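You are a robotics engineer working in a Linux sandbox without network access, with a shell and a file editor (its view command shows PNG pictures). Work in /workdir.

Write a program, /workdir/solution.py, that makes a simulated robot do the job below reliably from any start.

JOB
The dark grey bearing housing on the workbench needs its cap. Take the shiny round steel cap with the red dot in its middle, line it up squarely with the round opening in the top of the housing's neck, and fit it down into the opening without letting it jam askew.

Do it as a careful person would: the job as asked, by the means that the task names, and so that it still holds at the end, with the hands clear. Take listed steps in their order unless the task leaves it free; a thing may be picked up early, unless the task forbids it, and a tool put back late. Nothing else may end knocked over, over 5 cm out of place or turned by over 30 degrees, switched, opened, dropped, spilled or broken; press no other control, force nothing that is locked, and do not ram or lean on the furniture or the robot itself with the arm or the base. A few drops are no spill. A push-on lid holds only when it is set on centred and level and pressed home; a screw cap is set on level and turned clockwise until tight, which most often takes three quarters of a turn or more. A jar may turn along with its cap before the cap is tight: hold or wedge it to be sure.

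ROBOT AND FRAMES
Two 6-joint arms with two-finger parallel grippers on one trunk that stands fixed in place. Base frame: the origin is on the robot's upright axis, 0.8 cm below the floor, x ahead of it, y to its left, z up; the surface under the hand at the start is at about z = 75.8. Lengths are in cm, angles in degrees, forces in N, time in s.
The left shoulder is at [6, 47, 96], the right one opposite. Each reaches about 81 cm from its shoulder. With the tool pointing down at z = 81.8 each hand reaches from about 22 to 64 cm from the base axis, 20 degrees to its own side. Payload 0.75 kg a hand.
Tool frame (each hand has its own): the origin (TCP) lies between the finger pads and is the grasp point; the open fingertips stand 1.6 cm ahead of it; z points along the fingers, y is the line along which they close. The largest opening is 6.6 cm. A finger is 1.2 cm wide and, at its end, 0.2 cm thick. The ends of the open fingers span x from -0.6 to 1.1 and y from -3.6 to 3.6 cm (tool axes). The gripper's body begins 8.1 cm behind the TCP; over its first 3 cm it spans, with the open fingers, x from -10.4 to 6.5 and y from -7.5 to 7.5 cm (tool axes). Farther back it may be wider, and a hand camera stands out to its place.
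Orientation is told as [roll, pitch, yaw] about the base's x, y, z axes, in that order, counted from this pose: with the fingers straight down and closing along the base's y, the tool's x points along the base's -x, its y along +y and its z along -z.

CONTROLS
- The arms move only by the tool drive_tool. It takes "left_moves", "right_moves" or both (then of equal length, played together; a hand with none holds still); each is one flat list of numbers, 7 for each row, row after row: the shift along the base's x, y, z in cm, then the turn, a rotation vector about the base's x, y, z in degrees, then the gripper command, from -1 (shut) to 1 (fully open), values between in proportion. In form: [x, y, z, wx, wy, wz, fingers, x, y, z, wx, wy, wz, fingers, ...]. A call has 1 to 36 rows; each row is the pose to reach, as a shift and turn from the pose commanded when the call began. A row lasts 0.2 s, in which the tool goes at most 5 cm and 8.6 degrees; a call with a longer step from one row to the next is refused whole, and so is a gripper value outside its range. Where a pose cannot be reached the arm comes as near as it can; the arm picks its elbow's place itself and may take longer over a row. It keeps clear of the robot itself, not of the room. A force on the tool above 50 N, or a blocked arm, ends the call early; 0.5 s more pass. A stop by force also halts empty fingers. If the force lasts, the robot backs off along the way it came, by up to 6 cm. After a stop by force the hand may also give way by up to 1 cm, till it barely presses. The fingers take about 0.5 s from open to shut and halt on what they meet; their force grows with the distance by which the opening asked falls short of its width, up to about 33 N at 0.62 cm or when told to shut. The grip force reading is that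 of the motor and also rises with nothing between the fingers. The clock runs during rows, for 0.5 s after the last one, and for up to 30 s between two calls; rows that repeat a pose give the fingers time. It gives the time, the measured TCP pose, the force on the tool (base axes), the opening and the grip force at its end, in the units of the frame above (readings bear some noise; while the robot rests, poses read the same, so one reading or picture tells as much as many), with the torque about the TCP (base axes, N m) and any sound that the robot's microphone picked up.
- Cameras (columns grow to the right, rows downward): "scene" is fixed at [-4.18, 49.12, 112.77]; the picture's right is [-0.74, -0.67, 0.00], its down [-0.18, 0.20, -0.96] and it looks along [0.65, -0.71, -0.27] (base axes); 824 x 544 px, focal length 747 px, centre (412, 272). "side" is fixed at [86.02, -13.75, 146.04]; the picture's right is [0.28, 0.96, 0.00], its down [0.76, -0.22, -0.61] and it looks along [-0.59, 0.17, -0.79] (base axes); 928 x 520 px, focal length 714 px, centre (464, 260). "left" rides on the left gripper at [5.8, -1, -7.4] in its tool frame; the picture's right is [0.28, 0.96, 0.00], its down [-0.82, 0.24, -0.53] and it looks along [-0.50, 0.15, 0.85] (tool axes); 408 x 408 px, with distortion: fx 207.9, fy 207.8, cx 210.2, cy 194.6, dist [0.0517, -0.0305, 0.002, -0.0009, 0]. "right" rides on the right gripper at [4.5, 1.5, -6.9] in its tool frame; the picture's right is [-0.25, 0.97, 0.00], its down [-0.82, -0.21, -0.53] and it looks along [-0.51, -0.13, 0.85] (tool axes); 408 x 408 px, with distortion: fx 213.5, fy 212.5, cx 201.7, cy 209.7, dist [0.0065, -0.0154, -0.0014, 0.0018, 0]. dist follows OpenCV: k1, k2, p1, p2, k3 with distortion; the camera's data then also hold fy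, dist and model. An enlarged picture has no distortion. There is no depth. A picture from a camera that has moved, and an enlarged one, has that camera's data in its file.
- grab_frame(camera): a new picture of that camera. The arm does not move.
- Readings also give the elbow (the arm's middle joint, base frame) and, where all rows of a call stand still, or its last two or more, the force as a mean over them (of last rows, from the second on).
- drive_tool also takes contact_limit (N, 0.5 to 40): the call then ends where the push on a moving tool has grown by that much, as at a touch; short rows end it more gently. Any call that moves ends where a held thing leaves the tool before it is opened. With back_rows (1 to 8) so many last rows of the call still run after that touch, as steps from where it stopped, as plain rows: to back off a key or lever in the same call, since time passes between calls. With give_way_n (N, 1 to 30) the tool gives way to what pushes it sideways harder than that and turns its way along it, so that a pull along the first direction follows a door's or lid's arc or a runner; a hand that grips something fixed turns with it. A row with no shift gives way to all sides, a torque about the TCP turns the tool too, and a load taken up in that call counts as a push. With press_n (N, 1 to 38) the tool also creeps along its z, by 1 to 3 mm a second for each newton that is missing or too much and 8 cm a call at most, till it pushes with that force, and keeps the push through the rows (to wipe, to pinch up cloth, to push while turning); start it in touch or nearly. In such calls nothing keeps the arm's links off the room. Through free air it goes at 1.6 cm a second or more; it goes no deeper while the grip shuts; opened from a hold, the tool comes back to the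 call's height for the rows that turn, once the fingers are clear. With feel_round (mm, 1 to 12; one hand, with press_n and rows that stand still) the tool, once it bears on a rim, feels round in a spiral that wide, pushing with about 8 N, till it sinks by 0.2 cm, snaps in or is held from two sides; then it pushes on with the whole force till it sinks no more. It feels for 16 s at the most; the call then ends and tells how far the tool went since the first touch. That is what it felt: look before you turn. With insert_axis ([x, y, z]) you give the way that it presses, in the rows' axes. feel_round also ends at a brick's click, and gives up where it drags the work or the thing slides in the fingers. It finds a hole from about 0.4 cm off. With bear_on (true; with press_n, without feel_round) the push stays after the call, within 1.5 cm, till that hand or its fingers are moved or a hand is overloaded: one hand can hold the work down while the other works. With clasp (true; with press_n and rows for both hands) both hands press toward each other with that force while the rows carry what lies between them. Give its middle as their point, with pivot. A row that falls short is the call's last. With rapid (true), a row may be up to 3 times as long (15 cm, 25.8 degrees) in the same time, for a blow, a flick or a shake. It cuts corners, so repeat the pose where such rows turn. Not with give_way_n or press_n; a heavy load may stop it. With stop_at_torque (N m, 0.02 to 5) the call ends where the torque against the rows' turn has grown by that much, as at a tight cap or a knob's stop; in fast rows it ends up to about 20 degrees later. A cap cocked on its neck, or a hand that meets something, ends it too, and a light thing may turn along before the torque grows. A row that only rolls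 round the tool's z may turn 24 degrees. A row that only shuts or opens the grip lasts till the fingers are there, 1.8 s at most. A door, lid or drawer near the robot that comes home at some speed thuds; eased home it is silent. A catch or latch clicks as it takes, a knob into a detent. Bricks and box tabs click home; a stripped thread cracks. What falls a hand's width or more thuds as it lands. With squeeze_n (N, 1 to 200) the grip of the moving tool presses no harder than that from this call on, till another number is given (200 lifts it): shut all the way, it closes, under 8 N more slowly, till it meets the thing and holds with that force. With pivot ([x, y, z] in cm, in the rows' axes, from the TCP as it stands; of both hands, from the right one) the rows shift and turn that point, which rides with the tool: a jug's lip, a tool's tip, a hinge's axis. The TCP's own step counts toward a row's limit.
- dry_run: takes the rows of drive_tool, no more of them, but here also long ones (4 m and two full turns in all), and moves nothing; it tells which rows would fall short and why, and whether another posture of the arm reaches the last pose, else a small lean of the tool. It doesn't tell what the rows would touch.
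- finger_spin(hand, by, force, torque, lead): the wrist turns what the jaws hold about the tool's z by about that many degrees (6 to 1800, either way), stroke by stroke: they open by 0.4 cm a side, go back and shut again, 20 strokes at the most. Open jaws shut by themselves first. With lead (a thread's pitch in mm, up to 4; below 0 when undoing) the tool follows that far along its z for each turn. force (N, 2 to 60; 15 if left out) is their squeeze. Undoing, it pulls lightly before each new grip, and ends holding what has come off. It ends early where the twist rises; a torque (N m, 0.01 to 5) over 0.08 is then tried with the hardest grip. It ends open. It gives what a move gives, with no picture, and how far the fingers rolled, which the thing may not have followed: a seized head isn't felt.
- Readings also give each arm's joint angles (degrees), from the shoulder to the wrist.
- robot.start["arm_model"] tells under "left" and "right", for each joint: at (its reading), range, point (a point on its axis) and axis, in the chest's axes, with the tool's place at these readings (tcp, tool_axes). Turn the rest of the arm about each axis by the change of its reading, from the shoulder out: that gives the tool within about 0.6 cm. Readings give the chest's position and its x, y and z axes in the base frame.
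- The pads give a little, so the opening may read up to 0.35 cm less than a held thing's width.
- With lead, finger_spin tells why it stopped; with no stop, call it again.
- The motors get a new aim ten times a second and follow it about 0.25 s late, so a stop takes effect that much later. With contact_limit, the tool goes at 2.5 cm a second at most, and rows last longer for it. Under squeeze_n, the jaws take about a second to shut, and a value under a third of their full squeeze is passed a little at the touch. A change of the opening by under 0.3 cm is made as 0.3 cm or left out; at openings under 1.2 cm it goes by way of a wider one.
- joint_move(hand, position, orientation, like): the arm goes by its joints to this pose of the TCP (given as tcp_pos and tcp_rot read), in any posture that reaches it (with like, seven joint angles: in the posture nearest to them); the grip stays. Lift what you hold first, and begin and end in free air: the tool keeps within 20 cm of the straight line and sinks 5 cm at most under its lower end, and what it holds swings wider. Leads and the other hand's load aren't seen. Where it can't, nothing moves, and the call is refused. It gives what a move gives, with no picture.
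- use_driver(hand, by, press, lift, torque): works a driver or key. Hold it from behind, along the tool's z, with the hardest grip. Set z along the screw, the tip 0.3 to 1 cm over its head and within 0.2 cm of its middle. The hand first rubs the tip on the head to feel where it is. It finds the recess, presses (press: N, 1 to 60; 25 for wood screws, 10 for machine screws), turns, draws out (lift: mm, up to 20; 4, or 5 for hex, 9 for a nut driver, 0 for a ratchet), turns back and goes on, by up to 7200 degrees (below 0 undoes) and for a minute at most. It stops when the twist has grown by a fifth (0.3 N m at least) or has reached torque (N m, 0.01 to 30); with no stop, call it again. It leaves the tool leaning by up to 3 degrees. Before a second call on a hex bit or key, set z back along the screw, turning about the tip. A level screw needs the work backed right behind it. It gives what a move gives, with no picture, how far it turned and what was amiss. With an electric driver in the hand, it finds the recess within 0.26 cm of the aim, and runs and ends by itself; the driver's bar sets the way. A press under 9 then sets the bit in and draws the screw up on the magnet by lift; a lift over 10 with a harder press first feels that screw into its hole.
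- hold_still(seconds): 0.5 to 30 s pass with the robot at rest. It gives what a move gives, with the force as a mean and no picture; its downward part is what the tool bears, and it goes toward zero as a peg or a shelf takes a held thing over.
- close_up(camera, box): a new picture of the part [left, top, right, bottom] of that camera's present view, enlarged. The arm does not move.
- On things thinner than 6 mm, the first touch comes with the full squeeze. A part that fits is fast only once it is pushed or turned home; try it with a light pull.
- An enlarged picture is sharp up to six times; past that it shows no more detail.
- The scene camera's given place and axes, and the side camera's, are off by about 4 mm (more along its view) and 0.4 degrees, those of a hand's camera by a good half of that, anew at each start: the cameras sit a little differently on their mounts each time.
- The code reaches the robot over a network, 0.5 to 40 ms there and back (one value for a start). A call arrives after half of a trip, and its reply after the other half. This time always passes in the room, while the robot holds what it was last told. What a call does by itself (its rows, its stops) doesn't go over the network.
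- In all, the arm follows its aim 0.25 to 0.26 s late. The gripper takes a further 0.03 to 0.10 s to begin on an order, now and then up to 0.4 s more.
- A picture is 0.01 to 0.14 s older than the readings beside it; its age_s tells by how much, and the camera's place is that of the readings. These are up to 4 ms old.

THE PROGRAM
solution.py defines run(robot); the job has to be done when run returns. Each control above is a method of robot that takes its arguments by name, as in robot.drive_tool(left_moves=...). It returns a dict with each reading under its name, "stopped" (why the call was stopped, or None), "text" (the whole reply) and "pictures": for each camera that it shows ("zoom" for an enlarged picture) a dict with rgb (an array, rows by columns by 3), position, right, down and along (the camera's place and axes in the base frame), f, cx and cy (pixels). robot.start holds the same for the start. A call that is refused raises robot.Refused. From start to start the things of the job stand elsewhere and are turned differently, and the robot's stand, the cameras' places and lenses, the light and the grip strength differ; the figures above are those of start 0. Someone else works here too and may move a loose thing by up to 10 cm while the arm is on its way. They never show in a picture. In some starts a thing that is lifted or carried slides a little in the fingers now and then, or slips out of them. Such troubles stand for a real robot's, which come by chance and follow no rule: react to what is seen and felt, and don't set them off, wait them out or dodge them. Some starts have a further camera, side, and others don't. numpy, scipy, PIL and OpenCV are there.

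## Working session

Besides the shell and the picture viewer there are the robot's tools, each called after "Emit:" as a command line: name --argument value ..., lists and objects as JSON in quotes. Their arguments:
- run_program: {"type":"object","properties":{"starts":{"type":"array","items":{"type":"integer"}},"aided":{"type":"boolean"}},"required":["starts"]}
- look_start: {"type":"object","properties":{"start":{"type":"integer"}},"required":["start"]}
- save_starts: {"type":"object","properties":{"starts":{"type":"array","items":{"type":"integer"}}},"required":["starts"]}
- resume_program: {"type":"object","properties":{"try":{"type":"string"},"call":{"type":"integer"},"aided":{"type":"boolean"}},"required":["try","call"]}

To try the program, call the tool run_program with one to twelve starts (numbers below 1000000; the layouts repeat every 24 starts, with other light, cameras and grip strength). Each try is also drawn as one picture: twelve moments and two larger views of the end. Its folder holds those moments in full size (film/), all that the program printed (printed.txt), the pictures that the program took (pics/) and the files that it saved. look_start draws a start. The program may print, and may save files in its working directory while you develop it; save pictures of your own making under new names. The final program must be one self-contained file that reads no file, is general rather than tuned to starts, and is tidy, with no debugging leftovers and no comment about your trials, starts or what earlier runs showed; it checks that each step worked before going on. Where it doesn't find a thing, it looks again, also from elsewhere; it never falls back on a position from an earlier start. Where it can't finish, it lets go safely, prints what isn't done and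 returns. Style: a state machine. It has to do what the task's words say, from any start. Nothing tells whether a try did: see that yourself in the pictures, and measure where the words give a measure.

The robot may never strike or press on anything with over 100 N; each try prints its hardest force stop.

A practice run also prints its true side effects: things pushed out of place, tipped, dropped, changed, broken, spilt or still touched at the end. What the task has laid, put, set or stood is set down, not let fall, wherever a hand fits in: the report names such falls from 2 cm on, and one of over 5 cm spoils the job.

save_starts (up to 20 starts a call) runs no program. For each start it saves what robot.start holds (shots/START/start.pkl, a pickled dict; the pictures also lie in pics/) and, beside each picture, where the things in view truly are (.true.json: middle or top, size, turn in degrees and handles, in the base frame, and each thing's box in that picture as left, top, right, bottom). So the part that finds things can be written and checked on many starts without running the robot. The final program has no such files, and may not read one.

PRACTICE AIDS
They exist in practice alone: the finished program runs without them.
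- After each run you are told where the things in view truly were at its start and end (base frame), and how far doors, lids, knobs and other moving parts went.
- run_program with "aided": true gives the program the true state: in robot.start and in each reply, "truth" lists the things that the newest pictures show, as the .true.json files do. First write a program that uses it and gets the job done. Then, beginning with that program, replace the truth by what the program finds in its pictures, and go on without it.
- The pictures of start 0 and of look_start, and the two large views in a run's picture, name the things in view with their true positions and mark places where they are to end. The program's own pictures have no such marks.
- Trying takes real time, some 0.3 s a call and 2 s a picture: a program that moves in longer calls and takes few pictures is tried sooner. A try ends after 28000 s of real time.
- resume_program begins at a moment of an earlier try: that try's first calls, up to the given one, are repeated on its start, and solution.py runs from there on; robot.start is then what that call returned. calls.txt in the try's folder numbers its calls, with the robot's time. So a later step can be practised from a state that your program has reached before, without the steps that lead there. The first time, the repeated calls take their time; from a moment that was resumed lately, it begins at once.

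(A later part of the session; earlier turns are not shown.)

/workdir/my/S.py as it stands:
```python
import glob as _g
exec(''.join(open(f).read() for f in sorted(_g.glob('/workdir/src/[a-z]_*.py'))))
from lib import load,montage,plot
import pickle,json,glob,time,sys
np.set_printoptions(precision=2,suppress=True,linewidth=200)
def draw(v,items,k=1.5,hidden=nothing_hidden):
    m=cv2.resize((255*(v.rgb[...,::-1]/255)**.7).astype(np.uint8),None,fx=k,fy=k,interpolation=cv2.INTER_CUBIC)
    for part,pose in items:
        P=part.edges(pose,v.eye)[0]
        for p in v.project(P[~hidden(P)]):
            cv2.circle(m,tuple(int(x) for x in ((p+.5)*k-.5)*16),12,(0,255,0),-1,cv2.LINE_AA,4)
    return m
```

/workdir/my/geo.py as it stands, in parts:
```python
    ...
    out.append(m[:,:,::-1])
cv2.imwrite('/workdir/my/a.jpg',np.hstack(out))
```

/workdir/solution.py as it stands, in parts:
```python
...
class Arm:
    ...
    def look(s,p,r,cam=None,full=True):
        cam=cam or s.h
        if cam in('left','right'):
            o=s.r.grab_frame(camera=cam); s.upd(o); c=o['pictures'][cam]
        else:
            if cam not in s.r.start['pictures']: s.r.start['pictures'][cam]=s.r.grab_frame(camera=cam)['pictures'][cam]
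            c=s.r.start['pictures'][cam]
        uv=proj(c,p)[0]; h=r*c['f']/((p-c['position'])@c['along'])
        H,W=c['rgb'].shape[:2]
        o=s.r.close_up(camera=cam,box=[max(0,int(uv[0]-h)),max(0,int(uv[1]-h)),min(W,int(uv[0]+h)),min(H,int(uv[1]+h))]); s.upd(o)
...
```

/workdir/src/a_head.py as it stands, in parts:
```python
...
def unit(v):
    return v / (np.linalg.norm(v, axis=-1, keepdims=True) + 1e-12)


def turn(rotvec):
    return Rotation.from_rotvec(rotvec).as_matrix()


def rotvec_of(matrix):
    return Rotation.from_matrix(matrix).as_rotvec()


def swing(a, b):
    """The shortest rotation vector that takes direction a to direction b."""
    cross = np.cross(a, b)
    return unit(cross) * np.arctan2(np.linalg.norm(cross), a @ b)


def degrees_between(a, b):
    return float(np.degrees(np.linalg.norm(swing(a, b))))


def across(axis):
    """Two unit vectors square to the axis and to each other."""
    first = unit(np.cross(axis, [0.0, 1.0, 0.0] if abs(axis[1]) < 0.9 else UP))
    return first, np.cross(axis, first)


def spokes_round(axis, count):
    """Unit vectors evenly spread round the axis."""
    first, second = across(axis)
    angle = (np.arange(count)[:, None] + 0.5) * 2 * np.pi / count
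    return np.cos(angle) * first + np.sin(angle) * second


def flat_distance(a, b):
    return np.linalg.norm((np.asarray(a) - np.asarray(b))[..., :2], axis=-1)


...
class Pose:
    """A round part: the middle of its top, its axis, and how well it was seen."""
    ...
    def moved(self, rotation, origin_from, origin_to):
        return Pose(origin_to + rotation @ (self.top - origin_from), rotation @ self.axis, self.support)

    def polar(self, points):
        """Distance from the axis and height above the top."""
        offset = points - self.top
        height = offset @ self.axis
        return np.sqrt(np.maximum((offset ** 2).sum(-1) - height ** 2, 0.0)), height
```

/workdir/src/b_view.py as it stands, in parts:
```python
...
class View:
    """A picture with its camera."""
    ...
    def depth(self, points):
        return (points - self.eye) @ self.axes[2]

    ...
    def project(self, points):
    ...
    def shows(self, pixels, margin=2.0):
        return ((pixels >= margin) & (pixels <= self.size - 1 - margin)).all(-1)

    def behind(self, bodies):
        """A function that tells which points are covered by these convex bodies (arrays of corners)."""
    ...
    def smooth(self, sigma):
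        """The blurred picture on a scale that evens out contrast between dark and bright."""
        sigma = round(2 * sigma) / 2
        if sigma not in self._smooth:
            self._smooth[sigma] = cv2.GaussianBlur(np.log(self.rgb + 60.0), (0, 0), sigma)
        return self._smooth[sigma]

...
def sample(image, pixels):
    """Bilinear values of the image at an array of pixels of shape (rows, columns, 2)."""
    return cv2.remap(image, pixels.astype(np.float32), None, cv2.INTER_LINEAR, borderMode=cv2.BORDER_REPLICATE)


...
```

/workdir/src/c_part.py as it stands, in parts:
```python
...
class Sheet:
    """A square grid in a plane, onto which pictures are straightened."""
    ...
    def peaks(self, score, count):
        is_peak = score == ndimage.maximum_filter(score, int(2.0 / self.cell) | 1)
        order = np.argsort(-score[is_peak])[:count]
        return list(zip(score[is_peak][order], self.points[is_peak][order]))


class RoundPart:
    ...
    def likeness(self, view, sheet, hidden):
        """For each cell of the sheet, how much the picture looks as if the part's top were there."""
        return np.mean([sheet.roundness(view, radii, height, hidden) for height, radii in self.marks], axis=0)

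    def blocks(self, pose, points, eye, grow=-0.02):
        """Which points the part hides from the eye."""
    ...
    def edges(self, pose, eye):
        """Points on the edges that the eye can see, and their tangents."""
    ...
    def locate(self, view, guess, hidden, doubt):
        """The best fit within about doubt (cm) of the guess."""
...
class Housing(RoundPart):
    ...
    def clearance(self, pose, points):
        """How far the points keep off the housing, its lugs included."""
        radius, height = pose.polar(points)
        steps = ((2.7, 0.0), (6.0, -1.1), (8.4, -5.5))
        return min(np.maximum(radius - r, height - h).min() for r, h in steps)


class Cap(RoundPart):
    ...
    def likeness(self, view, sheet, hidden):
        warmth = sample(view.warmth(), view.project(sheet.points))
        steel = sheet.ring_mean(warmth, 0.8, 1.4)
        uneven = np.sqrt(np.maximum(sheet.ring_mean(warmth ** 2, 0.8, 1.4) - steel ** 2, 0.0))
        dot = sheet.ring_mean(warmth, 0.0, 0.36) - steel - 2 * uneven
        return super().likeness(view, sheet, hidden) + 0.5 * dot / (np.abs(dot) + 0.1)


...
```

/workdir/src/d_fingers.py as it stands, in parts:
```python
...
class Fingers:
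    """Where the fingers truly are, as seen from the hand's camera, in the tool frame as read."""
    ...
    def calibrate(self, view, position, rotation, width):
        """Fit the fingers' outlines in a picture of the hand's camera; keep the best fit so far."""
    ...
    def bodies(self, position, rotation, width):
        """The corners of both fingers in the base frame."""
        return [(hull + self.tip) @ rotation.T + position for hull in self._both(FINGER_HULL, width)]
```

```bash
cd /workdir/src; cat > e_arm.py <<'EOF'
# ---------------------------------------------------------------- cameras and arms

class Blocked(Exception):
    """A move was ended early."""


class Link:
    """The robot and its newest readings."""

    def __init__(self, robot):
        self.robot = robot
        self.readings = robot.start

    def wait(self, seconds):
        self.readings = self.robot.hold_still(seconds=seconds)


class Camera:
    """A camera that stands still."""

    doubt = 1.5     # how far from its expected place a part may appear, in cm

    def __init__(self, link, name):
        self.link, self.name = link, name
        self.whole = View(link.robot.start["pictures"][name])

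    def _placed(self, view):
        return view

    def lens(self):
        """The camera's present geometry (with an old picture)."""
        return self.whole

    def in_front(self, view):
        """Convex bodies known to hide things from this camera."""
        return []

    def picture(self):
        return self._placed(View(self.link.robot.grab_frame(camera=self.name)["pictures"][self.name]))

    def close_up(self, point, radius):
        """An enlarged view of the ball round the point, or None if that is out of sight."""
        lens = self.lens()
        middle = lens.project(point)
        if lens.depth(point) < 2.0 or not lens.shows(middle):
            return None
        rim = lens.project(point + radius * spokes_round(unit(point - lens.eye), 12))
        low = np.clip(np.minimum(rim.min(0), middle - 24), 0, lens.size)
        high = np.clip(np.maximum(rim.max(0), middle + 24), 0, lens.size)
        reply = self.link.robot.close_up(camera=self.name, box=[int(v) for v in (*low, *high)])
        return self._placed(View(reply["pictures"]["zoom"]))

    def measure(self, part, guess, doubt=None):
        """The part's pose if it is seen near the guess, else None."""
        doubt = doubt or self.doubt
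        view = self.close_up(guess.top, part.radius + doubt + 0.5)
        if view is None:
            return None
        pose = part.locate(view, guess, view.behind(self.in_front(view)), doubt)
        trace("measure", self.name, part.name, pose, view=view, items=[(part, pose)])
        return pose if pose.support >= part.least_support else None


class HandCamera(Camera):
    """The camera on a gripper."""

    doubt = 2.5

    def __init__(self, arm):
        super().__init__(arm.link, arm.side)
        self.arm = arm
        self.mount_place = (self.whole.eye - arm.position) @ arm.rotation
        self.mount_axes = self.whole.axes @ arm.rotation

    def tool_pose(self, view):
        """The tool's position and rotation as they were for this view."""
        rotation = view.axes.T @ self.mount_axes
        return view.eye - rotation @ self.mount_place, rotation

    def _mounted(self, view, position, rotation):
        view.eye, view.axes = position + rotation @ self.mount_place, self.mount_axes @ rotation.T
        return view

    def _placed(self, view):
        position, rotation = self.tool_pose(view)
        return self._mounted(view, position, rotation @ self.arm.skew)

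    def lens(self):
        return self._mounted(self.whole, self.arm.position, self.arm.rotation)

    def in_front(self, view):
        return self.arm.fingers.bodies(*self.tool_pose(view), self.arm.width)


class Chain:
    """The kinematics of an arm's six moving joints."""

    MOVING = [0, 1, 3, 4, 5, 6]

    def __init__(self, start, side):
        model = start["arm_model"][side]
        chest, axes = np.array(start["chest position"]), np.array(start["chest axes"])
        self.rest = np.radians(model["at"])[self.MOVING]
        self.pivots = np.array(model["point"])[self.MOVING] @ axes + chest
        self.axes = unit(np.array(model["axis"])[self.MOVING] @ axes)
        self.position = np.array(model["tcp"]) @ axes + chest
        self.rotation = Rotation.from_matrix((np.array(model["tool_axes"]) @ axes).T).as_matrix()
        self.shoulder, elbow, wrist = self.pivots[[1, 2, 4]]
        self.stretch = np.linalg.norm(elbow - self.shoulder) + np.linalg.norm(wrist - elbow)
        self.hand_length = np.linalg.norm(self.position - wrist)

    def forward(self, joints):
        """The tool's position, rotation and Jacobian."""
        rotation, shift, axes, pivots = np.eye(3), np.zeros(3), [], []
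        for pivot, axis, step in zip(self.pivots, self.axes, turn(self.axes * (joints - self.rest)[:, None])):
            axes.append(rotation @ axis)
            pivots.append(rotation @ pivot + shift)
            rotation, shift = rotation @ step, shift + rotation @ (pivot - step @ pivot)
        position = rotation @ self.position + shift
        return position, rotation @ self.rotation, np.hstack([np.cross(axes, position - np.array(pivots)), axes]).T

    def spare_reach(self, position, rotation):
        return self.stretch - np.linalg.norm(position - self.hand_length * rotation[:, 2] - self.shoulder)

    def inverse(self, position, rotation, joints):
        """Joint angles for the pose, drawn toward the shoulder if it is out of reach."""
        inward = unit((self.shoulder - position) * [1, 1, 0])
        position = position + 1.2 * max(0.0, 0.6 - self.spare_reach(position, rotation)) * inward
        for _ in range(40):
            at, turned, jacobian = self.forward(joints)
            step = np.linalg.lstsq(jacobian, np.append(position - at, rotvec_of(rotation @ turned.T)), rcond=None)[0]
            largest = np.abs(step).max()
            if largest < 1e-6:
                break
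            joints = joints + step * min(1.0, 0.15 / largest)
        return joints


class Arm:
    """One arm. Its joints stick, so each is led across its dead band whenever it reverses."""

    DEAD_BAND = np.radians([0.24, 2.2, 0.5, 0.4, 0.45, 0.4])
    JERK = np.radians([0.05, 0.12, 0.1, 0.12, 0.12, 0.12])      # how unevenly a joint follows a small step
    MOST_ROWS = 36

    def __init__(self, link, side):
        self.link, self.side = link, side
        self.chain = Chain(link.robot.start, side)
        self.skew = np.eye(3)               # the tool's true rotation against the one that is read
        self.aim = self.chain.rest.copy()   # commanded joint angles
        self.wind = self.DEAD_BAND / 2      # where each aim lies within its dead band
        self.grip = 1.0
        self.camera = HandCamera(self)
        self.fingers = Fingers()
        self.fingers.calibrate(self.camera.whole, self.position, self.rotation, self.width)

    def _read(self, name):
        return np.array(self.link.readings[f"{self.side}_{name}"], float)

    @property
    def position(self):
        return self._read("tcp_pos")

    @property
    def rotation(self):
        return Rotation.from_euler("xyz", self._read("tcp_rot"), degrees=True).as_matrix() @ TOOL_DOWN @ self.skew

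    @property
    def tip(self):
        return self.position + self.rotation @ self.fingers.tip

    @property
    def width(self):
        return float(self._read("grip_width"))

    def level_by(self, pose):
        """Correct the tool's read tilt by a part known to stand upright; returns its corrected pose."""
        correction = turn(swing(pose.axis, UP))
        self.skew = self.skew @ self.rotation.T @ correction @ self.rotation
        return pose.moved(correction, self.position, self.position)

    def facing(self, point, lean, twist=0.0):
        """Tool rotation over a point: fingers down, leaning away from the shoulder, turned by twist."""
        outward = point - self.chain.shoulder
        heading = np.degrees(np.arctan2(outward[1], outward[0])) + twist
        return Rotation.from_euler("yz", [-lean, heading], degrees=True).as_matrix() @ TOOL_DOWN

    def spare_reach(self, tip, rotation):
        return self.chain.spare_reach(tip - rotation @ self.fingers.tip, rotation @ self.skew.T)

    def _joints_for(self, tip, rotation, seed):
        return self.chain.inverse(tip - rotation @ self.fingers.tip, rotation @ self.skew.T, seed)

    def _joints(self):
        return self._joints_for(self.tip, self.rotation, np.radians(self._read("joint angles"))[Chain.MOVING])

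    def _play(self, steps):
        """Turn the joints by these steps, one in each row."""
        for first in range(0, len(steps), self.MOST_ROWS):
            origin, turned, _ = self.chain.forward(self.aim)
            aim, wind, rows = self.aim, self.wind, []
            for step in steps[first:first + self.MOST_ROWS]:
                wound = np.where(np.abs(step) < 1e-4, wind, (step > 0) * self.DEAD_BAND)
                aim, wind = aim + step + wound - wind, wound
                position, rotation, _ = self.chain.forward(aim)
                rows += [*(position - origin), *np.degrees(rotvec_of(rotation @ turned.T)), self.grip]
            reply = self.link.robot.drive_tool(**{f"{self.side}_moves": [float(v) for v in rows]})
            self.link.readings, self.aim, self.wind = reply, aim, wind
            if reply["stopped"]:
                self.aim, self.wind = self._joints(), self.DEAD_BAND / 2
                raise Blocked(reply["stopped"])

    def move(self, tip, rotation, pace=2.0):
        """Take the fingertips straight to a pose, at a mean of pace cm a row."""
        start, turned = self.tip, self.rotation
        spin = rotvec_of(rotation @ turned.T)
        count = 2 + int(max(np.linalg.norm(tip - start) / pace, np.degrees(np.linalg.norm(spin)) / 3.0))
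        path = [self._joints()]
        for share in (1 - np.cos(np.linspace(0, np.pi, count + 1)[1:])) / 2:
            path.append(self._joints_for(start + share * (tip - start), turn(share * spin) @ turned, path[-1]))
        self._play([*np.diff(path, axis=0), np.zeros(6)])
        trace("move", self.side, tip, self.tip - tip, np.degrees(rotvec_of(self.rotation @ rotation.T)))

    def rise_to(self, height):
        if self.tip[2] < height - 0.5:
            self.move(np.append(self.tip[:2], height), self.rotation)

    def settle(self, tip, rotation, sideways, vertical, tilt, tries):
        """Nudge the fewest joints that will do until the pose is within these bounds (cm, degrees)."""
        bounds = np.array([sideways, sideways, vertical, *np.radians([tilt, tilt, 8.0])])
        for _ in range(tries):
            error = np.append(tip - self.tip, rotvec_of(rotation @ self.rotation.T)) / bounds
            if max(np.linalg.norm(error[:2]), abs(error[2]), np.linalg.norm(error[3:5])) < 1:
                break
            jacobian = self.chain.forward(self._joints())[2]
            jacobian[:3] += np.cross(jacobian[3:].T, self.tip - self.position).T
            self._play([self._best_step(jacobian / bounds[:, None], error)])
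            trace("  nudge", self.tip - tip, np.degrees(rotvec_of(self.rotation @ rotation.T)), self._read("ft_force"))

    def _best_step(self, jacobian, error):
        options = []
        for used in itertools.islice(itertools.product((0, 1), repeat=6), 1, None):
            step = np.linalg.lstsq(jacobian * used, error, rcond=None)[0] * used
            crossing = np.abs((step > 0) * self.DEAD_BAND - self.wind)
            scatter = (self.JERK + 0.06 * crossing) * used
            options.append((np.sum((jacobian @ step - error) ** 2) + 0.4 * np.sum((jacobian * scatter) ** 2), step))
        return min(options, key=lambda option: option[0])[1]

    def open_to(self, width):
        self.grip = 2 * width / WIDEST - 1
        self._play([np.zeros(6)] * 5)


EOF
cat > f_job.py <<'EOF'
# ---------------------------------------------------------------- planning

GRIP_DEPTH = 0.55       # fingertips below the cap's top: its lower half stays free to enter the bore
APPROACH_WIDTH = 6.0
EASY_LEAN = 18          # beyond this lean of the tool, the other hand first brings the cap nearer
LEANS = np.arange(0, 46, 3)
SPARE_REACH = 2.5


class BenchMap:
    """How far each spot near a point of the bench is from anything that isn't bare wood."""

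    def __init__(self, view, hidden, cap):
        self.sheet = sheet = Sheet(cap.top - CAP.height * UP, UP, 36.0, 0.25)
        pixels = view.project(sheet.points)
        seen = view.shows(pixels) & (view.depth(sheet.points) > 1) & ~hidden(sheet.points)
        warmth = cv2.GaussianBlur(sample(view.warmth(), pixels), (0, 0), 1.0)
        light = sample(view.smooth(1.0), pixels).mean(-1)
        off_cap = flat_distance(sheet.points, cap.top)
        round_cap = seen & (off_cap > 3.5) & (off_cap < 9.0)
        wood, lit = np.median(warmth[round_cap]), np.median(light[round_cap])
        steel = np.median(sample(view.warmth(), view.project(cap.top + spokes_round(cap.axis, 24)[None])))
        bare = (warmth > min(steel + 0.3 * (wood - steel), wood - 0.05)) & (warmth < wood + 0.16)
        bare &= np.abs(light - lit) < 0.55
        bare |= view.behind([cap_body(cap, 0.5)])(sheet.points)
        taken = ndimage.binary_opening(seen & ~bare, np.ones((3, 3)))
        self.to_things = ndimage.distance_transform_edt(~taken) * sheet.cell
        self.surely_free = ndimage.distance_transform_edt(seen & ~taken) * sheet.cell
        trace("map", wood, steel, image=np.hstack([sample(view.rgb, pixels), sample(view.rgb, pixels) * (seen & ~taken)[..., None]]))

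    def room_at(self, points):
        cells = (points - self.sheet.points[0, 0]) @ np.array(across(UP)).T / self.sheet.cell
        return sample(np.float32(self.to_things), cells[None]).min()


def cap_body(cap, margin):
    rim = (CAP.radius + margin) * spokes_round(cap.axis, 24)
    return np.concatenate([cap.top + rim + margin * cap.axis, cap.top + rim - CAP.height * cap.axis])


def hand_outline(width):
    """Points on the outside of the gripper and its camera, from between the fingertips, in tool axes."""
    levels = ((0.15, (-0.5, 0.5), 0.2), (-1.5, (-1.0, 0.9), 0.9), (-3.0, (-1.6, 1.2), 1.6), (-6.0, (-2.5, 3.0), 2.8))
    fingers = [(x, side * (width / 2 + y), z) for z, xs, thick in levels
               for x in xs for y in (0, thick) for side in (-1, 1)]
    body = [(x, y, -9.7) for x in np.linspace(-10.7, 6.2, 8) for y in np.linspace(-7.5, 7.5, 7)]
    return np.array(fingers + body + [(5.5, y, -8.0) for y in (-2.5, 0.0, 2.5)])


def least_lean(arm, tip):
    """The smallest lean at which the arm reaches the point with ease, or infinity."""
    return next((lean for lean in LEANS if arm.spare_reach(tip, arm.facing(tip, lean)) >= SPARE_REACH), np.inf)


def choose_grasp(arm, cap, housing, lean_at_least, bench=None):
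    """Lean and twist of a grasp that is in reach and clear of the housing and other things, or None."""
    outline = hand_outline(APPROACH_WIDTH)
    tip = cap.top - GRIP_DEPTH * cap.axis
    options = []
    for lean, twist in itertools.product(LEANS[LEANS >= lean_at_least], range(-90, 91, 15)):
        rotation = turn(swing(UP, cap.axis)) @ arm.facing(tip, lean, twist)
        points = tip + outline @ rotation.T
        spare = arm.spare_reach(tip, rotation)
        clear = HOUSING.clearance(housing, points)
        lowest_of_body = points[outline[:, 2] < -5, 2].min() - (housing.top[2] - HOUSING.height)
        if spare < 1.0 or clear < -0.2 or lowest_of_body < 1.5:
            continue
        room = bench.room_at(points[outline[:, 2] > -2]) if bench else np.inf
        cost = lean + 0.12 * abs(twist) + 10 * max(0, SPARE_REACH - spare)
        options.append((cost + 40 * max(0, 1.2 - clear) + 8 * max(0, 0.8 - room), lean, twist))
    return min(options)[1:] if options else None


# ---------------------------------------------------------------- the job

class Job:
    """The state machine. Each state does a step, checks it and returns the next state."""

    MOST_STEPS = 60

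    def __init__(self, robot):
        self.link = Link(robot)
        self.arms = [Arm(self.link, side) for side in ("left", "right")]
        self.fixed = [Camera(self.link, name) for name in ("side", "scene") if name in robot.start["pictures"]]
        self.arm = self.arms[0]     # the arm at work
        self.cap = None             # last seen poses, base frame
        self.housing = None
        self.held = None            # the cap's pose from the fingertips, in tool axes, while it is held
        self.relay = False          # whether the arm at work only brings the cap to the other one
        self.spot = None            # where the cap's top will be when it is set down
        self.problem = "the cap is not in the housing"

    def run(self):
        state = self.survey
        for _ in range(self.MOST_STEPS):
            print(f"{self.link.readings['time']:6.1f} s  {state.__name__}")
            trace("STATE", state.__name__)
            try:
                state = state()
            except (Blocked, self.link.robot.Refused) as reason:
                print("interrupted:", reason)
                trace("INTERRUPTED", reason)
                state = self.recover
            if state is None:
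                break
        self.withdraw()
        print(f"NOT DONE: {self.problem}." if self.problem else "Done: the cap lies level at the bottom of the bore.")

    # ---- states

    def survey(self):
        """Find the housing and the cap."""
        self.housing = self.find(HOUSING)
        if self.housing is None:
            return self.give_up("the housing was not found")
        self.cap = self.find(CAP)
        if self.cap is None:
            return self.give_up("the cap was not found")
        return self.plan

    def plan(self):
        """Choose the hand that takes the cap, and whether it can take it all the way."""
        at_bore = [least_lean(arm, self.housing.top + 2 * UP) for arm in self.arms]
        at_cap = [least_lean(arm, self.cap.top) for arm in self.arms]
        both = np.maximum(at_bore, at_cap)
        fitter = int(np.argmin([flat_distance(arm.chain.shoulder, self.housing.top) for arm in self.arms]))
        trace("plan", at_bore, at_cap)
        if not np.isfinite([min(at_bore), min(at_cap)]).all():
            return self.give_up("the cap or the housing is out of reach")
        self.relay = both.min() > max(EASY_LEAN, at_bore[fitter] + 9)
        self.arm = self.arms[1 - fitter if self.relay else int(np.argmin(both))]
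        self.park(self.other_arm())
        return self.choose_spot if self.relay else self.approach

    def choose_spot(self):
        """Look for bare bench that both hands reach."""
        arm, other = self.arm, self.other_arm()
        viewpoint = np.array([self.housing.top[0] - 6, (self.cap.top[1] + self.housing.top[1]) / 2, self.housing.top[2] + 14])
        viewpoint += 6 * unit((arm.chain.shoulder - viewpoint) * [1, 1, 0])
        self.travel(arm, viewpoint, arm.facing(viewpoint, 0))
        cap = arm.camera.measure(CAP, self.cap, doubt=4.0)
        if cap is None:
            cap = self.cap
        elif self.lies_flat(cap):
            cap = arm.level_by(cap)
        view = arm.camera.picture()
        bench = BenchMap(view, view.behind(arm.camera.in_front(view)), cap)
        spots = bench.sheet.points + CAP.height * UP
        stretch = np.maximum(flat_distance(spots, other.chain.shoulder), flat_distance(spots, arm.chain.shoulder) - 1)
        cost = np.maximum(stretch, arm.chain.stretch - 5) + 2 * np.maximum(0, 7 - bench.surely_free)
        cost += 0.1 * flat_distance(spots, self.cap.top) + 2 * np.maximum(0, 15 - flat_distance(spots, self.housing.top))
        cost[bench.surely_free < 3.5] = np.inf
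        self.spot = spots[np.unravel_index(np.argmin(cost), cost.shape)]
        trace("spot", self.spot, cost.min())
        if not np.isfinite(cost.min()):
            return self.give_up("no free place was found to pass the cap to the other hand")
        return self.approach

    def approach(self):
        """Bring the open fingers down round the cap's upper half, looking on the way."""
        arm = self.arm
        lean = max(least_lean(arm, self.cap.top), least_lean(arm, self.spot if self.relay else self.housing.top + 2 * UP))
        lean = min(lean, LEANS[-1])
        arm.grip = 2 * APPROACH_WIDTH / WIDEST - 1
        self.travel(arm, np.append(self.cap.top[:2], self.safe_height()), arm.facing(self.cap.top, lean))
        self.housing = self.recheck(HOUSING, self.housing) or self.find(HOUSING, roam=False) or self.housing
        if not self.see_loose_cap(2.5):
            return self.look_for_cap
        view = arm.camera.picture()
        arm.fingers.calibrate(view, *arm.camera.tool_pose(view), arm.width)
        bench = BenchMap(view, view.behind(arm.camera.in_front(view)), self.cap) if self.lies_flat(self.cap) else None
        goal = self.spot if self.relay else self.housing.top + 2 * UP
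        grasp = choose_grasp(arm, self.cap, self.housing, min(least_lean(arm, goal), LEANS[-1]), bench)
        trace("grasp", arm.side, grasp, arm.fingers.tip, arm.fingers.support)
        if grasp is None:
            return self.give_up("the cap lies where the fingers cannot take it")

        def pose_at(height):
            rotation = turn(swing(UP, self.cap.axis)) @ arm.facing(self.cap.top, *grasp)
            return self.cap.top + height * self.cap.axis, rotation

        for height in (3.0, 0.6):
            arm.move(*pose_at(height), pace=1.2)
            if not self.see_loose_cap(1.2):
                return self.look_for_cap
        arm.settle(*pose_at(0.5), sideways=0.3, vertical=0.4, tilt=2.0, tries=4)
        for _ in range(4):
            arm.settle(*pose_at(-GRIP_DEPTH), sideways=0.14, vertical=0.08, tilt=1.5, tries=8)
            if not self.see_loose_cap(0.8):
                return self.look_for_cap
            tip, rotation = pose_at(-GRIP_DEPTH)
            miss = arm.tip - tip
            trace("miss", miss @ rotation, miss[2])
            if abs(miss @ self.cap.axis) < 0.12 and np.linalg.norm(miss) < 0.25:
                break
        return self.grasp

    def grasp(self):
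        """Shut the fingers, lift a little and see how the cap sits in them."""
        arm = self.arm
        self.held = self.cap.moved(arm.rotation.T, arm.tip, np.zeros(3))
        if not self.relay:
            self.spot = self.cap.top if self.lies_flat(self.cap) else self.spot
        arm.open_to(0.0)
        trace("shut", arm.width)
        if self.fingers_full():
            arm.move(arm.tip + 1.8 * UP, arm.rotation, pace=0.8)
        if not self.see_held_cap():
            return self.look_for_cap
        return self.carry if self.hold_is_fit() and not self.relay else self.set_down

    def set_down(self):
        """Put the cap on the bench, for the other hand or for a better grip."""
        arm = self.arm
        if flat_distance(arm.tip, self.spot) > 2.0:
            way = np.linspace(arm.tip, self.spot, 20)
            low = flat_distance(way, self.housing.top).min() > 13.0 and arm.tip[2] < self.housing.top[2]
            tip, rotation = self.pose_to_hold(Pose(self.spot + 3.0 * UP, UP))
            height = tip[2] if low else self.safe_height()
            arm.rise_to(height)
            arm.move(np.append(tip[:2], height), rotation)
        arm.move(*self.pose_to_hold(Pose(self.spot + 1.2 * UP, UP)), pace=1.2)
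        if not self.see_held_cap():
            return self.look_for_cap
        for height in np.arange(0.5, -1.3, -0.35):
            tip, rotation = self.pose_to_hold(Pose(self.spot + height * UP, UP))
            arm.settle(tip, rotation, sideways=0.5, vertical=0.1, tilt=2.0, tries=1)
            if arm.tip[2] - tip[2] > 0.45:
                break
        self.cap = self.held.moved(arm.rotation, np.zeros(3), arm.tip)
        self.let_go()
        return self.plan if self.see_loose_cap(2.5) else self.look_for_cap

    def carry(self):
        """Take the cap over the bore, until the hand's camera shows both."""
        arm = self.arm
        self.housing = self.recheck(HOUSING, self.housing) or self.find(HOUSING, roam=False) or self.housing
        tip, rotation = self.pose_to_hold(Pose(self.housing.top + (CAP.height + 3.0) * UP, UP))
        if arm.spare_reach(tip, rotation) < 0.9:
            return self.set_down
        self.travel(arm, tip, rotation)
        if not self.see_held_cap():
            return self.look_for_cap
        if self.see_cap_and_bore(doubt=2.5):
            self.housing = arm.level_by(self.housing)
            return self.insert
        return self.look_for_housing

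    def insert(self):
        """Line the cap up with the bore and lower it in until the fingertips are at the rim."""
        arm = self.arm
        stalls, last_gap = 0, np.inf
        for _ in range(25):
            if not self.see_cap_and_bore(doubt=0.8) or not self.hold_is_fit():
                return self.recover
            off_axis, gap = self.housing.polar(self.cap.top - CAP.height * self.cap.axis)
            tilt = degrees_between(self.cap.axis, self.housing.axis)
            deepest = self.grip_depth() - CAP.height + 0.05
            trace("INS", "off", off_axis, "gap", gap, "tilt", tilt, "deepest", deepest, self.held)
            entered = gap < -0.15 and off_axis < 0.2
            stalls = stalls + 1 if gap < 0.1 and abs(last_gap - gap) < 0.05 else 0
            last_gap = gap
            if entered and tilt < 4.0 and (gap < deepest + 0.15 or stalls >= 2):
                return self.release
            if stalls >= 3:
                height, bounds, stalls = 0.6, (0.15, 0.2, 1.5, 6), 0
            elif entered:
                height, bounds = deepest, (0.2, 0.08, 2.0, 2)
            elif gap > 1.5:
                arm.move(*self.pose_in_bore(0.9), pace=0.8)
                continue
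            elif off_axis > 0.35 or tilt > 3.5:
                height, bounds = 0.6, (0.15, 0.2, 1.2, 6)
            elif off_axis > 0.08 or gap > 0.45:
                height, bounds = 0.2, (0.06, 0.15, 1.5, 12)
            else:
                height, bounds = -0.3, (0.08, 0.1, 2.0, 2)
            arm.settle(*self.pose_in_bore(height), *bounds)
        return self.recover

    def release(self):
        """Open the fingers, so that the cap slides on down the bore."""
        self.let_go()
        return self.inspect

    def inspect(self):
        """Look down the bore."""
        arm = self.arm
        rotation = arm.facing(self.housing.top, min(least_lean(arm, self.housing.top) + 12, LEANS[-1]))
        eye = rotation @ (arm.camera.mount_place - arm.fingers.tip)
        self.travel(arm, self.housing.top - 0.8 * eye * [1, 1, 0] + 3.0 * UP, rotation)
        self.housing = arm.camera.measure(HOUSING, self.housing) or self.housing
        housing = self.housing
        view = arm.camera.close_up(housing.top, 3.0)
        fingers = view.behind(arm.camera.in_front(view))

        def hidden(points):
            return fingers(points) | HOUSING.blocks(housing, points, view.eye)

        seat = CAP.height - HOUSING.BORE_DEPTH
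        fits = [CAP.fit(view, Pose(housing.top + h * housing.axis, housing.axis), hidden, 0.2) for h in np.arange(seat, 1.3, 0.4)]
        cap = max(fits, key=lambda pose: pose.support)
        trace("BORE", cap, housing.polar(cap.top), degrees_between(cap.axis, housing.axis), view=view, items=[(CAP, cap)], hidden=hidden)
        self.problem = None
        return None

    def look_for_cap(self):
        """The cap is not where it was, or has left the fingers."""
        self.let_go()
        self.link.wait(1.0)
        return self.survey

    def look_for_housing(self):
        """The housing is not under the held cap."""
        housing = self.find(HOUSING)
        if housing is None:
            return self.give_up("the housing was not found again")
        self.housing = housing
        return self.carry

    def recover(self):
        """Back away upward and take stock."""
        self.arm.move(self.arm.tip + 2.0 * UP, self.arm.rotation, pace=1.0)
        if self.held is None or not self.see_held_cap():
            return self.look_for_cap
        return self.carry if self.hold_is_fit() and not self.relay else self.set_down

    def give_up(self, problem):
        self.problem = problem

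    def withdraw(self):
        """Set down what is still held and take both hands clear."""
        for step in (self.set_down if self.held else None, self.let_go, lambda: self.park(self.arm)):
            try:
                if step:
                    step()
            except (Blocked, self.link.robot.Refused) as reason:
                print("interrupted:", reason)

    # ---- moving

    def other_arm(self):
        return self.arms[1 - self.arms.index(self.arm)]

    def safe_height(self):
        return (self.housing.top[2] if self.housing else BENCH_ABOUT + HOUSING.height + 1.0) + 3.5

    def travel(self, arm, tip, rotation):
        arm.rise_to(self.safe_height())
        arm.move(tip, rotation)

    def park(self, arm):
        tip = arm.chain.shoulder * [1, 0.62, 1] + [24.0, 0.0, 4.0]
        if np.linalg.norm(arm.tip - tip) > 3.0:
            self.travel(arm, tip, arm.facing(tip, 0))

    def let_go(self):
        if self.held is not None:
            self.held = None
            self.arm.open_to(2 * CAP.radius + 1.0)
        self.arm.rise_to(self.safe_height())

    def pose_to_hold(self, cap):
        """Fingertip position and tool rotation that give the held cap this pose."""
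        rotation = self.arm.facing(cap.top, 0)
        rotation = turn(swing(rotation @ self.held.axis, cap.axis)) @ rotation
        return cap.top - rotation @ self.held.top, rotation

    def pose_in_bore(self, height):
        """The same, for the cap's underside at this height over the rim, on the bore's axis."""
        return self.pose_to_hold(Pose(self.housing.top + (height + CAP.height) * self.housing.axis, self.housing.axis))

    # ---- seeing

    def recheck(self, part, pose):
        return next(filter(None, (camera.measure(part, pose) for camera in self.fixed)), None)

    def search(self, camera, part):
        """Look over the bench with one camera and examine the likeliest places."""
        bench = self.housing.top[2] - HOUSING.height if self.housing else BENCH_ABOUT
        view = camera.picture()
        sheet = Sheet(np.array([45.0, 0.0, bench + part.height]), UP, 42.0, 0.25)
        places = sheet.peaks(part.likeness(view, sheet, view.behind(camera.in_front(view))), 3)
        return next(filter(None, (camera.measure(part, Pose(top, UP)) for _, top in places)), None)

    def viewpoints(self, roam):
        """The cameras as they stand, then the free hands' cameras from other places."""
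        yield from self.fixed
        yield self.arm.camera
        yield self.other_arm().camera
        if not roam:
            return
        for arm in self.arms:
            self.park(arm)
        yield from self.fixed
        for arm in self.arms:
            if arm is self.arm and self.held is not None:
                continue
            for x, y in ((24.0, 8.0), (38.0, 6.0), (44.0, 22.0)):
                tip = np.array([x, y * np.sign(arm.chain.shoulder[1]), self.safe_height() + 10.0])
                self.travel(arm, tip, arm.facing(tip, 0))
                yield arm.camera
            self.park(arm)

    def find(self, part, roam=True):
        return next(filter(None, (self.search(camera, part) for camera in self.viewpoints(roam))), None)

    def lies_flat(self, cap):
        radius, height = self.housing.polar(cap.top)
        return degrees_between(cap.axis, UP) < 9.0 and radius > 8.5 and height < -4.0

    def see_loose_cap(self, doubt):
        """Measure the cap from the hand at work; False if it is no longer about where it was."""
        cap = self.arm.camera.measure(CAP, self.cap, doubt)
        if cap is not None:
            self.cap = self.arm.level_by(cap) if self.lies_flat(cap) else cap
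        return cap is not None

    def fingers_full(self):
        return 1.6 * CAP.radius < self.arm.width < 2.2 * CAP.radius

    def see_held_cap(self, view=None):
        """Measure how the cap sits in the fingers; False if they don't hold it."""
        arm = self.arm
        if not self.fingers_full():
            return False
        view = view or arm.camera.close_up(arm.tip + arm.rotation @ self.held.top, 3.5)
        position, rotation = arm.camera.tool_pose(view)
        tip = position + rotation @ arm.fingers.tip
        hidden = view.behind(arm.camera.in_front(view))
        cap = CAP.locate(view, self.held.moved(rotation, np.zeros(3), tip), hidden, 0.8)
        trace("held", cap, cap.moved(rotation.T, tip, np.zeros(3)), arm.width, view=view, items=[(CAP, cap)], hidden=hidden)
        if cap.support < CAP.least_support:
            return False
        self.cap, self.held = cap, cap.moved(rotation.T, tip, np.zeros(3))
        return True

    def see_cap_and_bore(self, doubt):
        """Measure the held cap and the housing in one picture."""
        camera = self.arm.camera
        view = camera.close_up(self.housing.top, HOUSING.radius + doubt)
        if view is None or not self.see_held_cap(view):
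            return False
        hidden = view.behind(camera.in_front(view) + [cap_body(self.cap, 0.08)])
        housing = HOUSING.locate(view, self.housing, hidden, doubt)
        trace("bore", housing, view=view, items=[(HOUSING, housing)], hidden=hidden)
        if housing.support < HOUSING.least_support:
            return False
        self.housing = housing
        return True

    def grip_depth(self):
        """How far below the held cap's top the lowest corner of a fingertip is."""
        corners = np.array([(x, y * CAP.radius, z) for x, z in ((-0.45, 0.0), (0.5, 0.1)) for y in (-1, 1)])
        return -self.held.polar(corners)[1].min()

    def hold_is_fit(self):
        """Whether enough of the cap stands out of the fingers to guide it in the bore."""
        return self.grip_depth() < CAP.height - 0.28 and self.held.polar(np.zeros(3))[0] < 0.9


def run(robot):
    Job(robot).run()
EOF
cat > ../my/debug_tail.py <<'EOF'


# ---- development only
import os, pickle, time
np.set_printoptions(precision=2, suppress=True, linewidth=200)
_log = open("log.txt", "w"); _n = [0]; _link = []
os.makedirs("dbg", exist_ok=True)
_li = Link.__init__
def _init(self, robot):
    _li(self, robot); _link.append(self)
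Link.__init__ = _init
def _fmt(a):
    if isinstance(a, Pose): return "P(%s %s s%.2f)" % (a.top, np.array2string(a.axis, precision=3), a.support)
    if isinstance(a, (float, np.floating)): return "%.2f" % a
    if isinstance(a, (tuple, list)): return "(" + " ".join(_fmt(x) for x in a) + ")"
    return str(a)
def trace(*a, view=None, items=(), hidden=nothing_hidden, image=None):
    tag = ""
    if view is not None:
        image = (255 * (view.rgb / 255) ** .7).astype(np.uint8)
        for part, pose in items:
            P = part.edges(pose, view.eye)[0]
            px = np.round(view.project(P[~hidden(P)])); px = px[view.shows(px)].astype(int)
            image[px[:, 1], px[:, 0]] = (0, 255, 0)
    if image is not None:
        _n[0] += 1; tag = "#%d" % _n[0]
        cv2.imwrite("d%03d.jpg" % _n[0], np.uint8(image)[..., ::-1])
    r = _link[0].readings
    print("%.1f" % r["time"], *[_fmt(x) for x in a], tag, file=_log, flush=True)
EOF
cat > ../my/build.py <<'EOF'
import glob,sys,re
s=''.join(open(f).read() for f in sorted(glob.glob('/workdir/src/[a-z]_*.py')))
if 'final' in sys.argv: s=re.sub(r'(?m)^ *trace\(.*\n','',s)
else:
    s+=open('/workdir/my/debug_tail.py').read()
    for x in sys.argv[1:]: s+=open('/workdir/my/'+x).read()
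compile(s,'solution.py','exec'); open('/workdir/solution.py','w').write(s); print(len(s.splitlines()),'lines')
EOF
python3 ../my/build.py; echo "def trace(*a,**k): pass" >> ../my/S.py
```

```text
1150 lines
```

Emit:
run_program --starts '[10,0]'

```text
start 10: the program ran to its end; ended at 64 s after 65 calls; force stops 0; side effects: none; picture: runs/012_start10/film.png
truly, at the start (base frame, cm): steel cap middle [44.4, 3.1, 76.0], turned 94.0 degrees; bearing housing bore top [41.2, 22.1, 77.0], turned 90.0 degrees; bearing housing middle [41.2, 22.1, 79.0], turned 90.0 degrees; combination pliers middle [54.0, 20.6, 76.1], turned 87.0 degrees; combination pliers handle middle [55.8, 20.6, 76.1], turned to 0.0 degrees (shut 0.0, open 32.0); bent washer middle [60.7, 41.0, 75.6], turned 146.0 degrees; steel hammer middle [55.0, 47.5, 76.9], turned 87.0 degrees; bent washer's raised half middle [61.8, 40.2, 75.6], turned to 0.0 degrees (shut 0.0, open 30.0); tied copper hank middle [67.1, 9.4, 76.8], turned 105.0 degrees; tied copper hank middle [67.0, 31.6, 76.4], turned 114.0 degrees; copper scrap tray middle [72.6, 3.2, 78.4], turned 95.0 degrees; long screwdriver middle [57.0, -28.1, 76.4], turned 116.0 degrees
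truly, at the end (base frame, cm): steel cap middle [41.1, 22.1, 77.6], turned 92.0 degrees; bearing housing bore top [41.2, 22.1, 77.0], turned 90.0 degrees; bearing housing middle [41.2, 22.1, 79.0], turned 90.0 degrees; combination pliers middle [54.0, 20.6, 76.1], turned 87.0 degrees; combination pliers handle middle [55.8, 20.6, 76.1], turned to 0.0 degrees (shut 0.0, open 32.0); long screwdriver middle [57.0, -28.1, 76.4], turned 116.0 degrees; steel hammer middle [55.0, 47.5, 76.9], turned 87.0 degrees; tied copper hank middle [67.0, 31.6, 76.4], turned 114.0 degrees
truly, parts that move: combination pliers handle turns from 0 (shut) to 32 (open) degrees: 0 at the start, 0 to 0 on the way, 0 at the end; bent washer's raised half turns from 0 (shut) to 30 (open) degrees: 0 at the start, 0 to 0 on the way, 0 at the end
   0.0 s  survey
   0.0 s  plan
   5.2 s  approach
  16.1 s  grasp
  19.6 s  carry
  25.5 s  insert
  52.8 s  release
  57.2 s  inspect
Done: the cap lies level at the bottom of the bore.

start 0: the program ran to its end; ended at 103 s after 99 calls; force stops 0; side effects: none; picture: runs/012_start0/film.png
truly, at the start (base frame, cm): steel cap middle [55.5, -8.8, 76.4], turned 96.0 degrees; bearing housing middle [51.3, 10.2, 79.4], turned 93.0 degrees; combination pliers middle [63.7, 5.3, 76.5], turned 100.0 degrees; bent washer middle [63.2, 25.3, 76.0], turned 144.0 degrees; combination pliers handle middle [65.4, 5.7, 76.5], turned to 0.0 degrees (shut 0.0, open 32.0); bent washer's raised half middle [64.3, 24.6, 76.0], turned to 0.0 degrees (shut 0.0, open 30.0)
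truly, at the end (base frame, cm): steel cap middle [51.3, 10.2, 78.0], turned 151.0 degrees; bearing housing bore top [51.3, 10.2, 77.3], turned 93.0 degrees; bearing housing middle [51.3, 10.2, 79.4], turned 93.0 degrees; steel hammer middle [56.3, 35.5, 77.3], turned 92.0 degrees; long screwdriver middle [62.6, -34.3, 76.8], turned 89.0 degrees; bent washer middle [63.2, 25.3, 76.0], turned 144.0 degrees; bent washer's raised half middle [64.3, 24.6, 76.0], turned to 0.0 degrees (shut 0.0, open 30.0)
truly, parts that move: combination pliers handle turns from 0 (shut) to 32 (open) degrees: 0 at the start, 0 to 0 on the way, 0 at the end; bent washer's raised half turns from 0 (shut) to 30 (open) degrees: 0 at the start, 0 to 0 on the way, 0 at the end; scrap scale tare button slides from 0 (shut) to 2 (open) mm: -0 at the start, -0 to -0 on the way, -0 at the end
   0.0 s  survey
   0.0 s  plan
   5.0 s  choose_spot
   9.3 s  approach
  18.7 s  grasp
  22.3 s  set_down
  35.6 s  plan
  40.2 s  approach
  51.0 s  grasp
  54.6 s  carry
  60.1 s  insert
  91.8 s  release
  95.5 s  inspect
Done: the cap lies level at the bottom of the bore.
```

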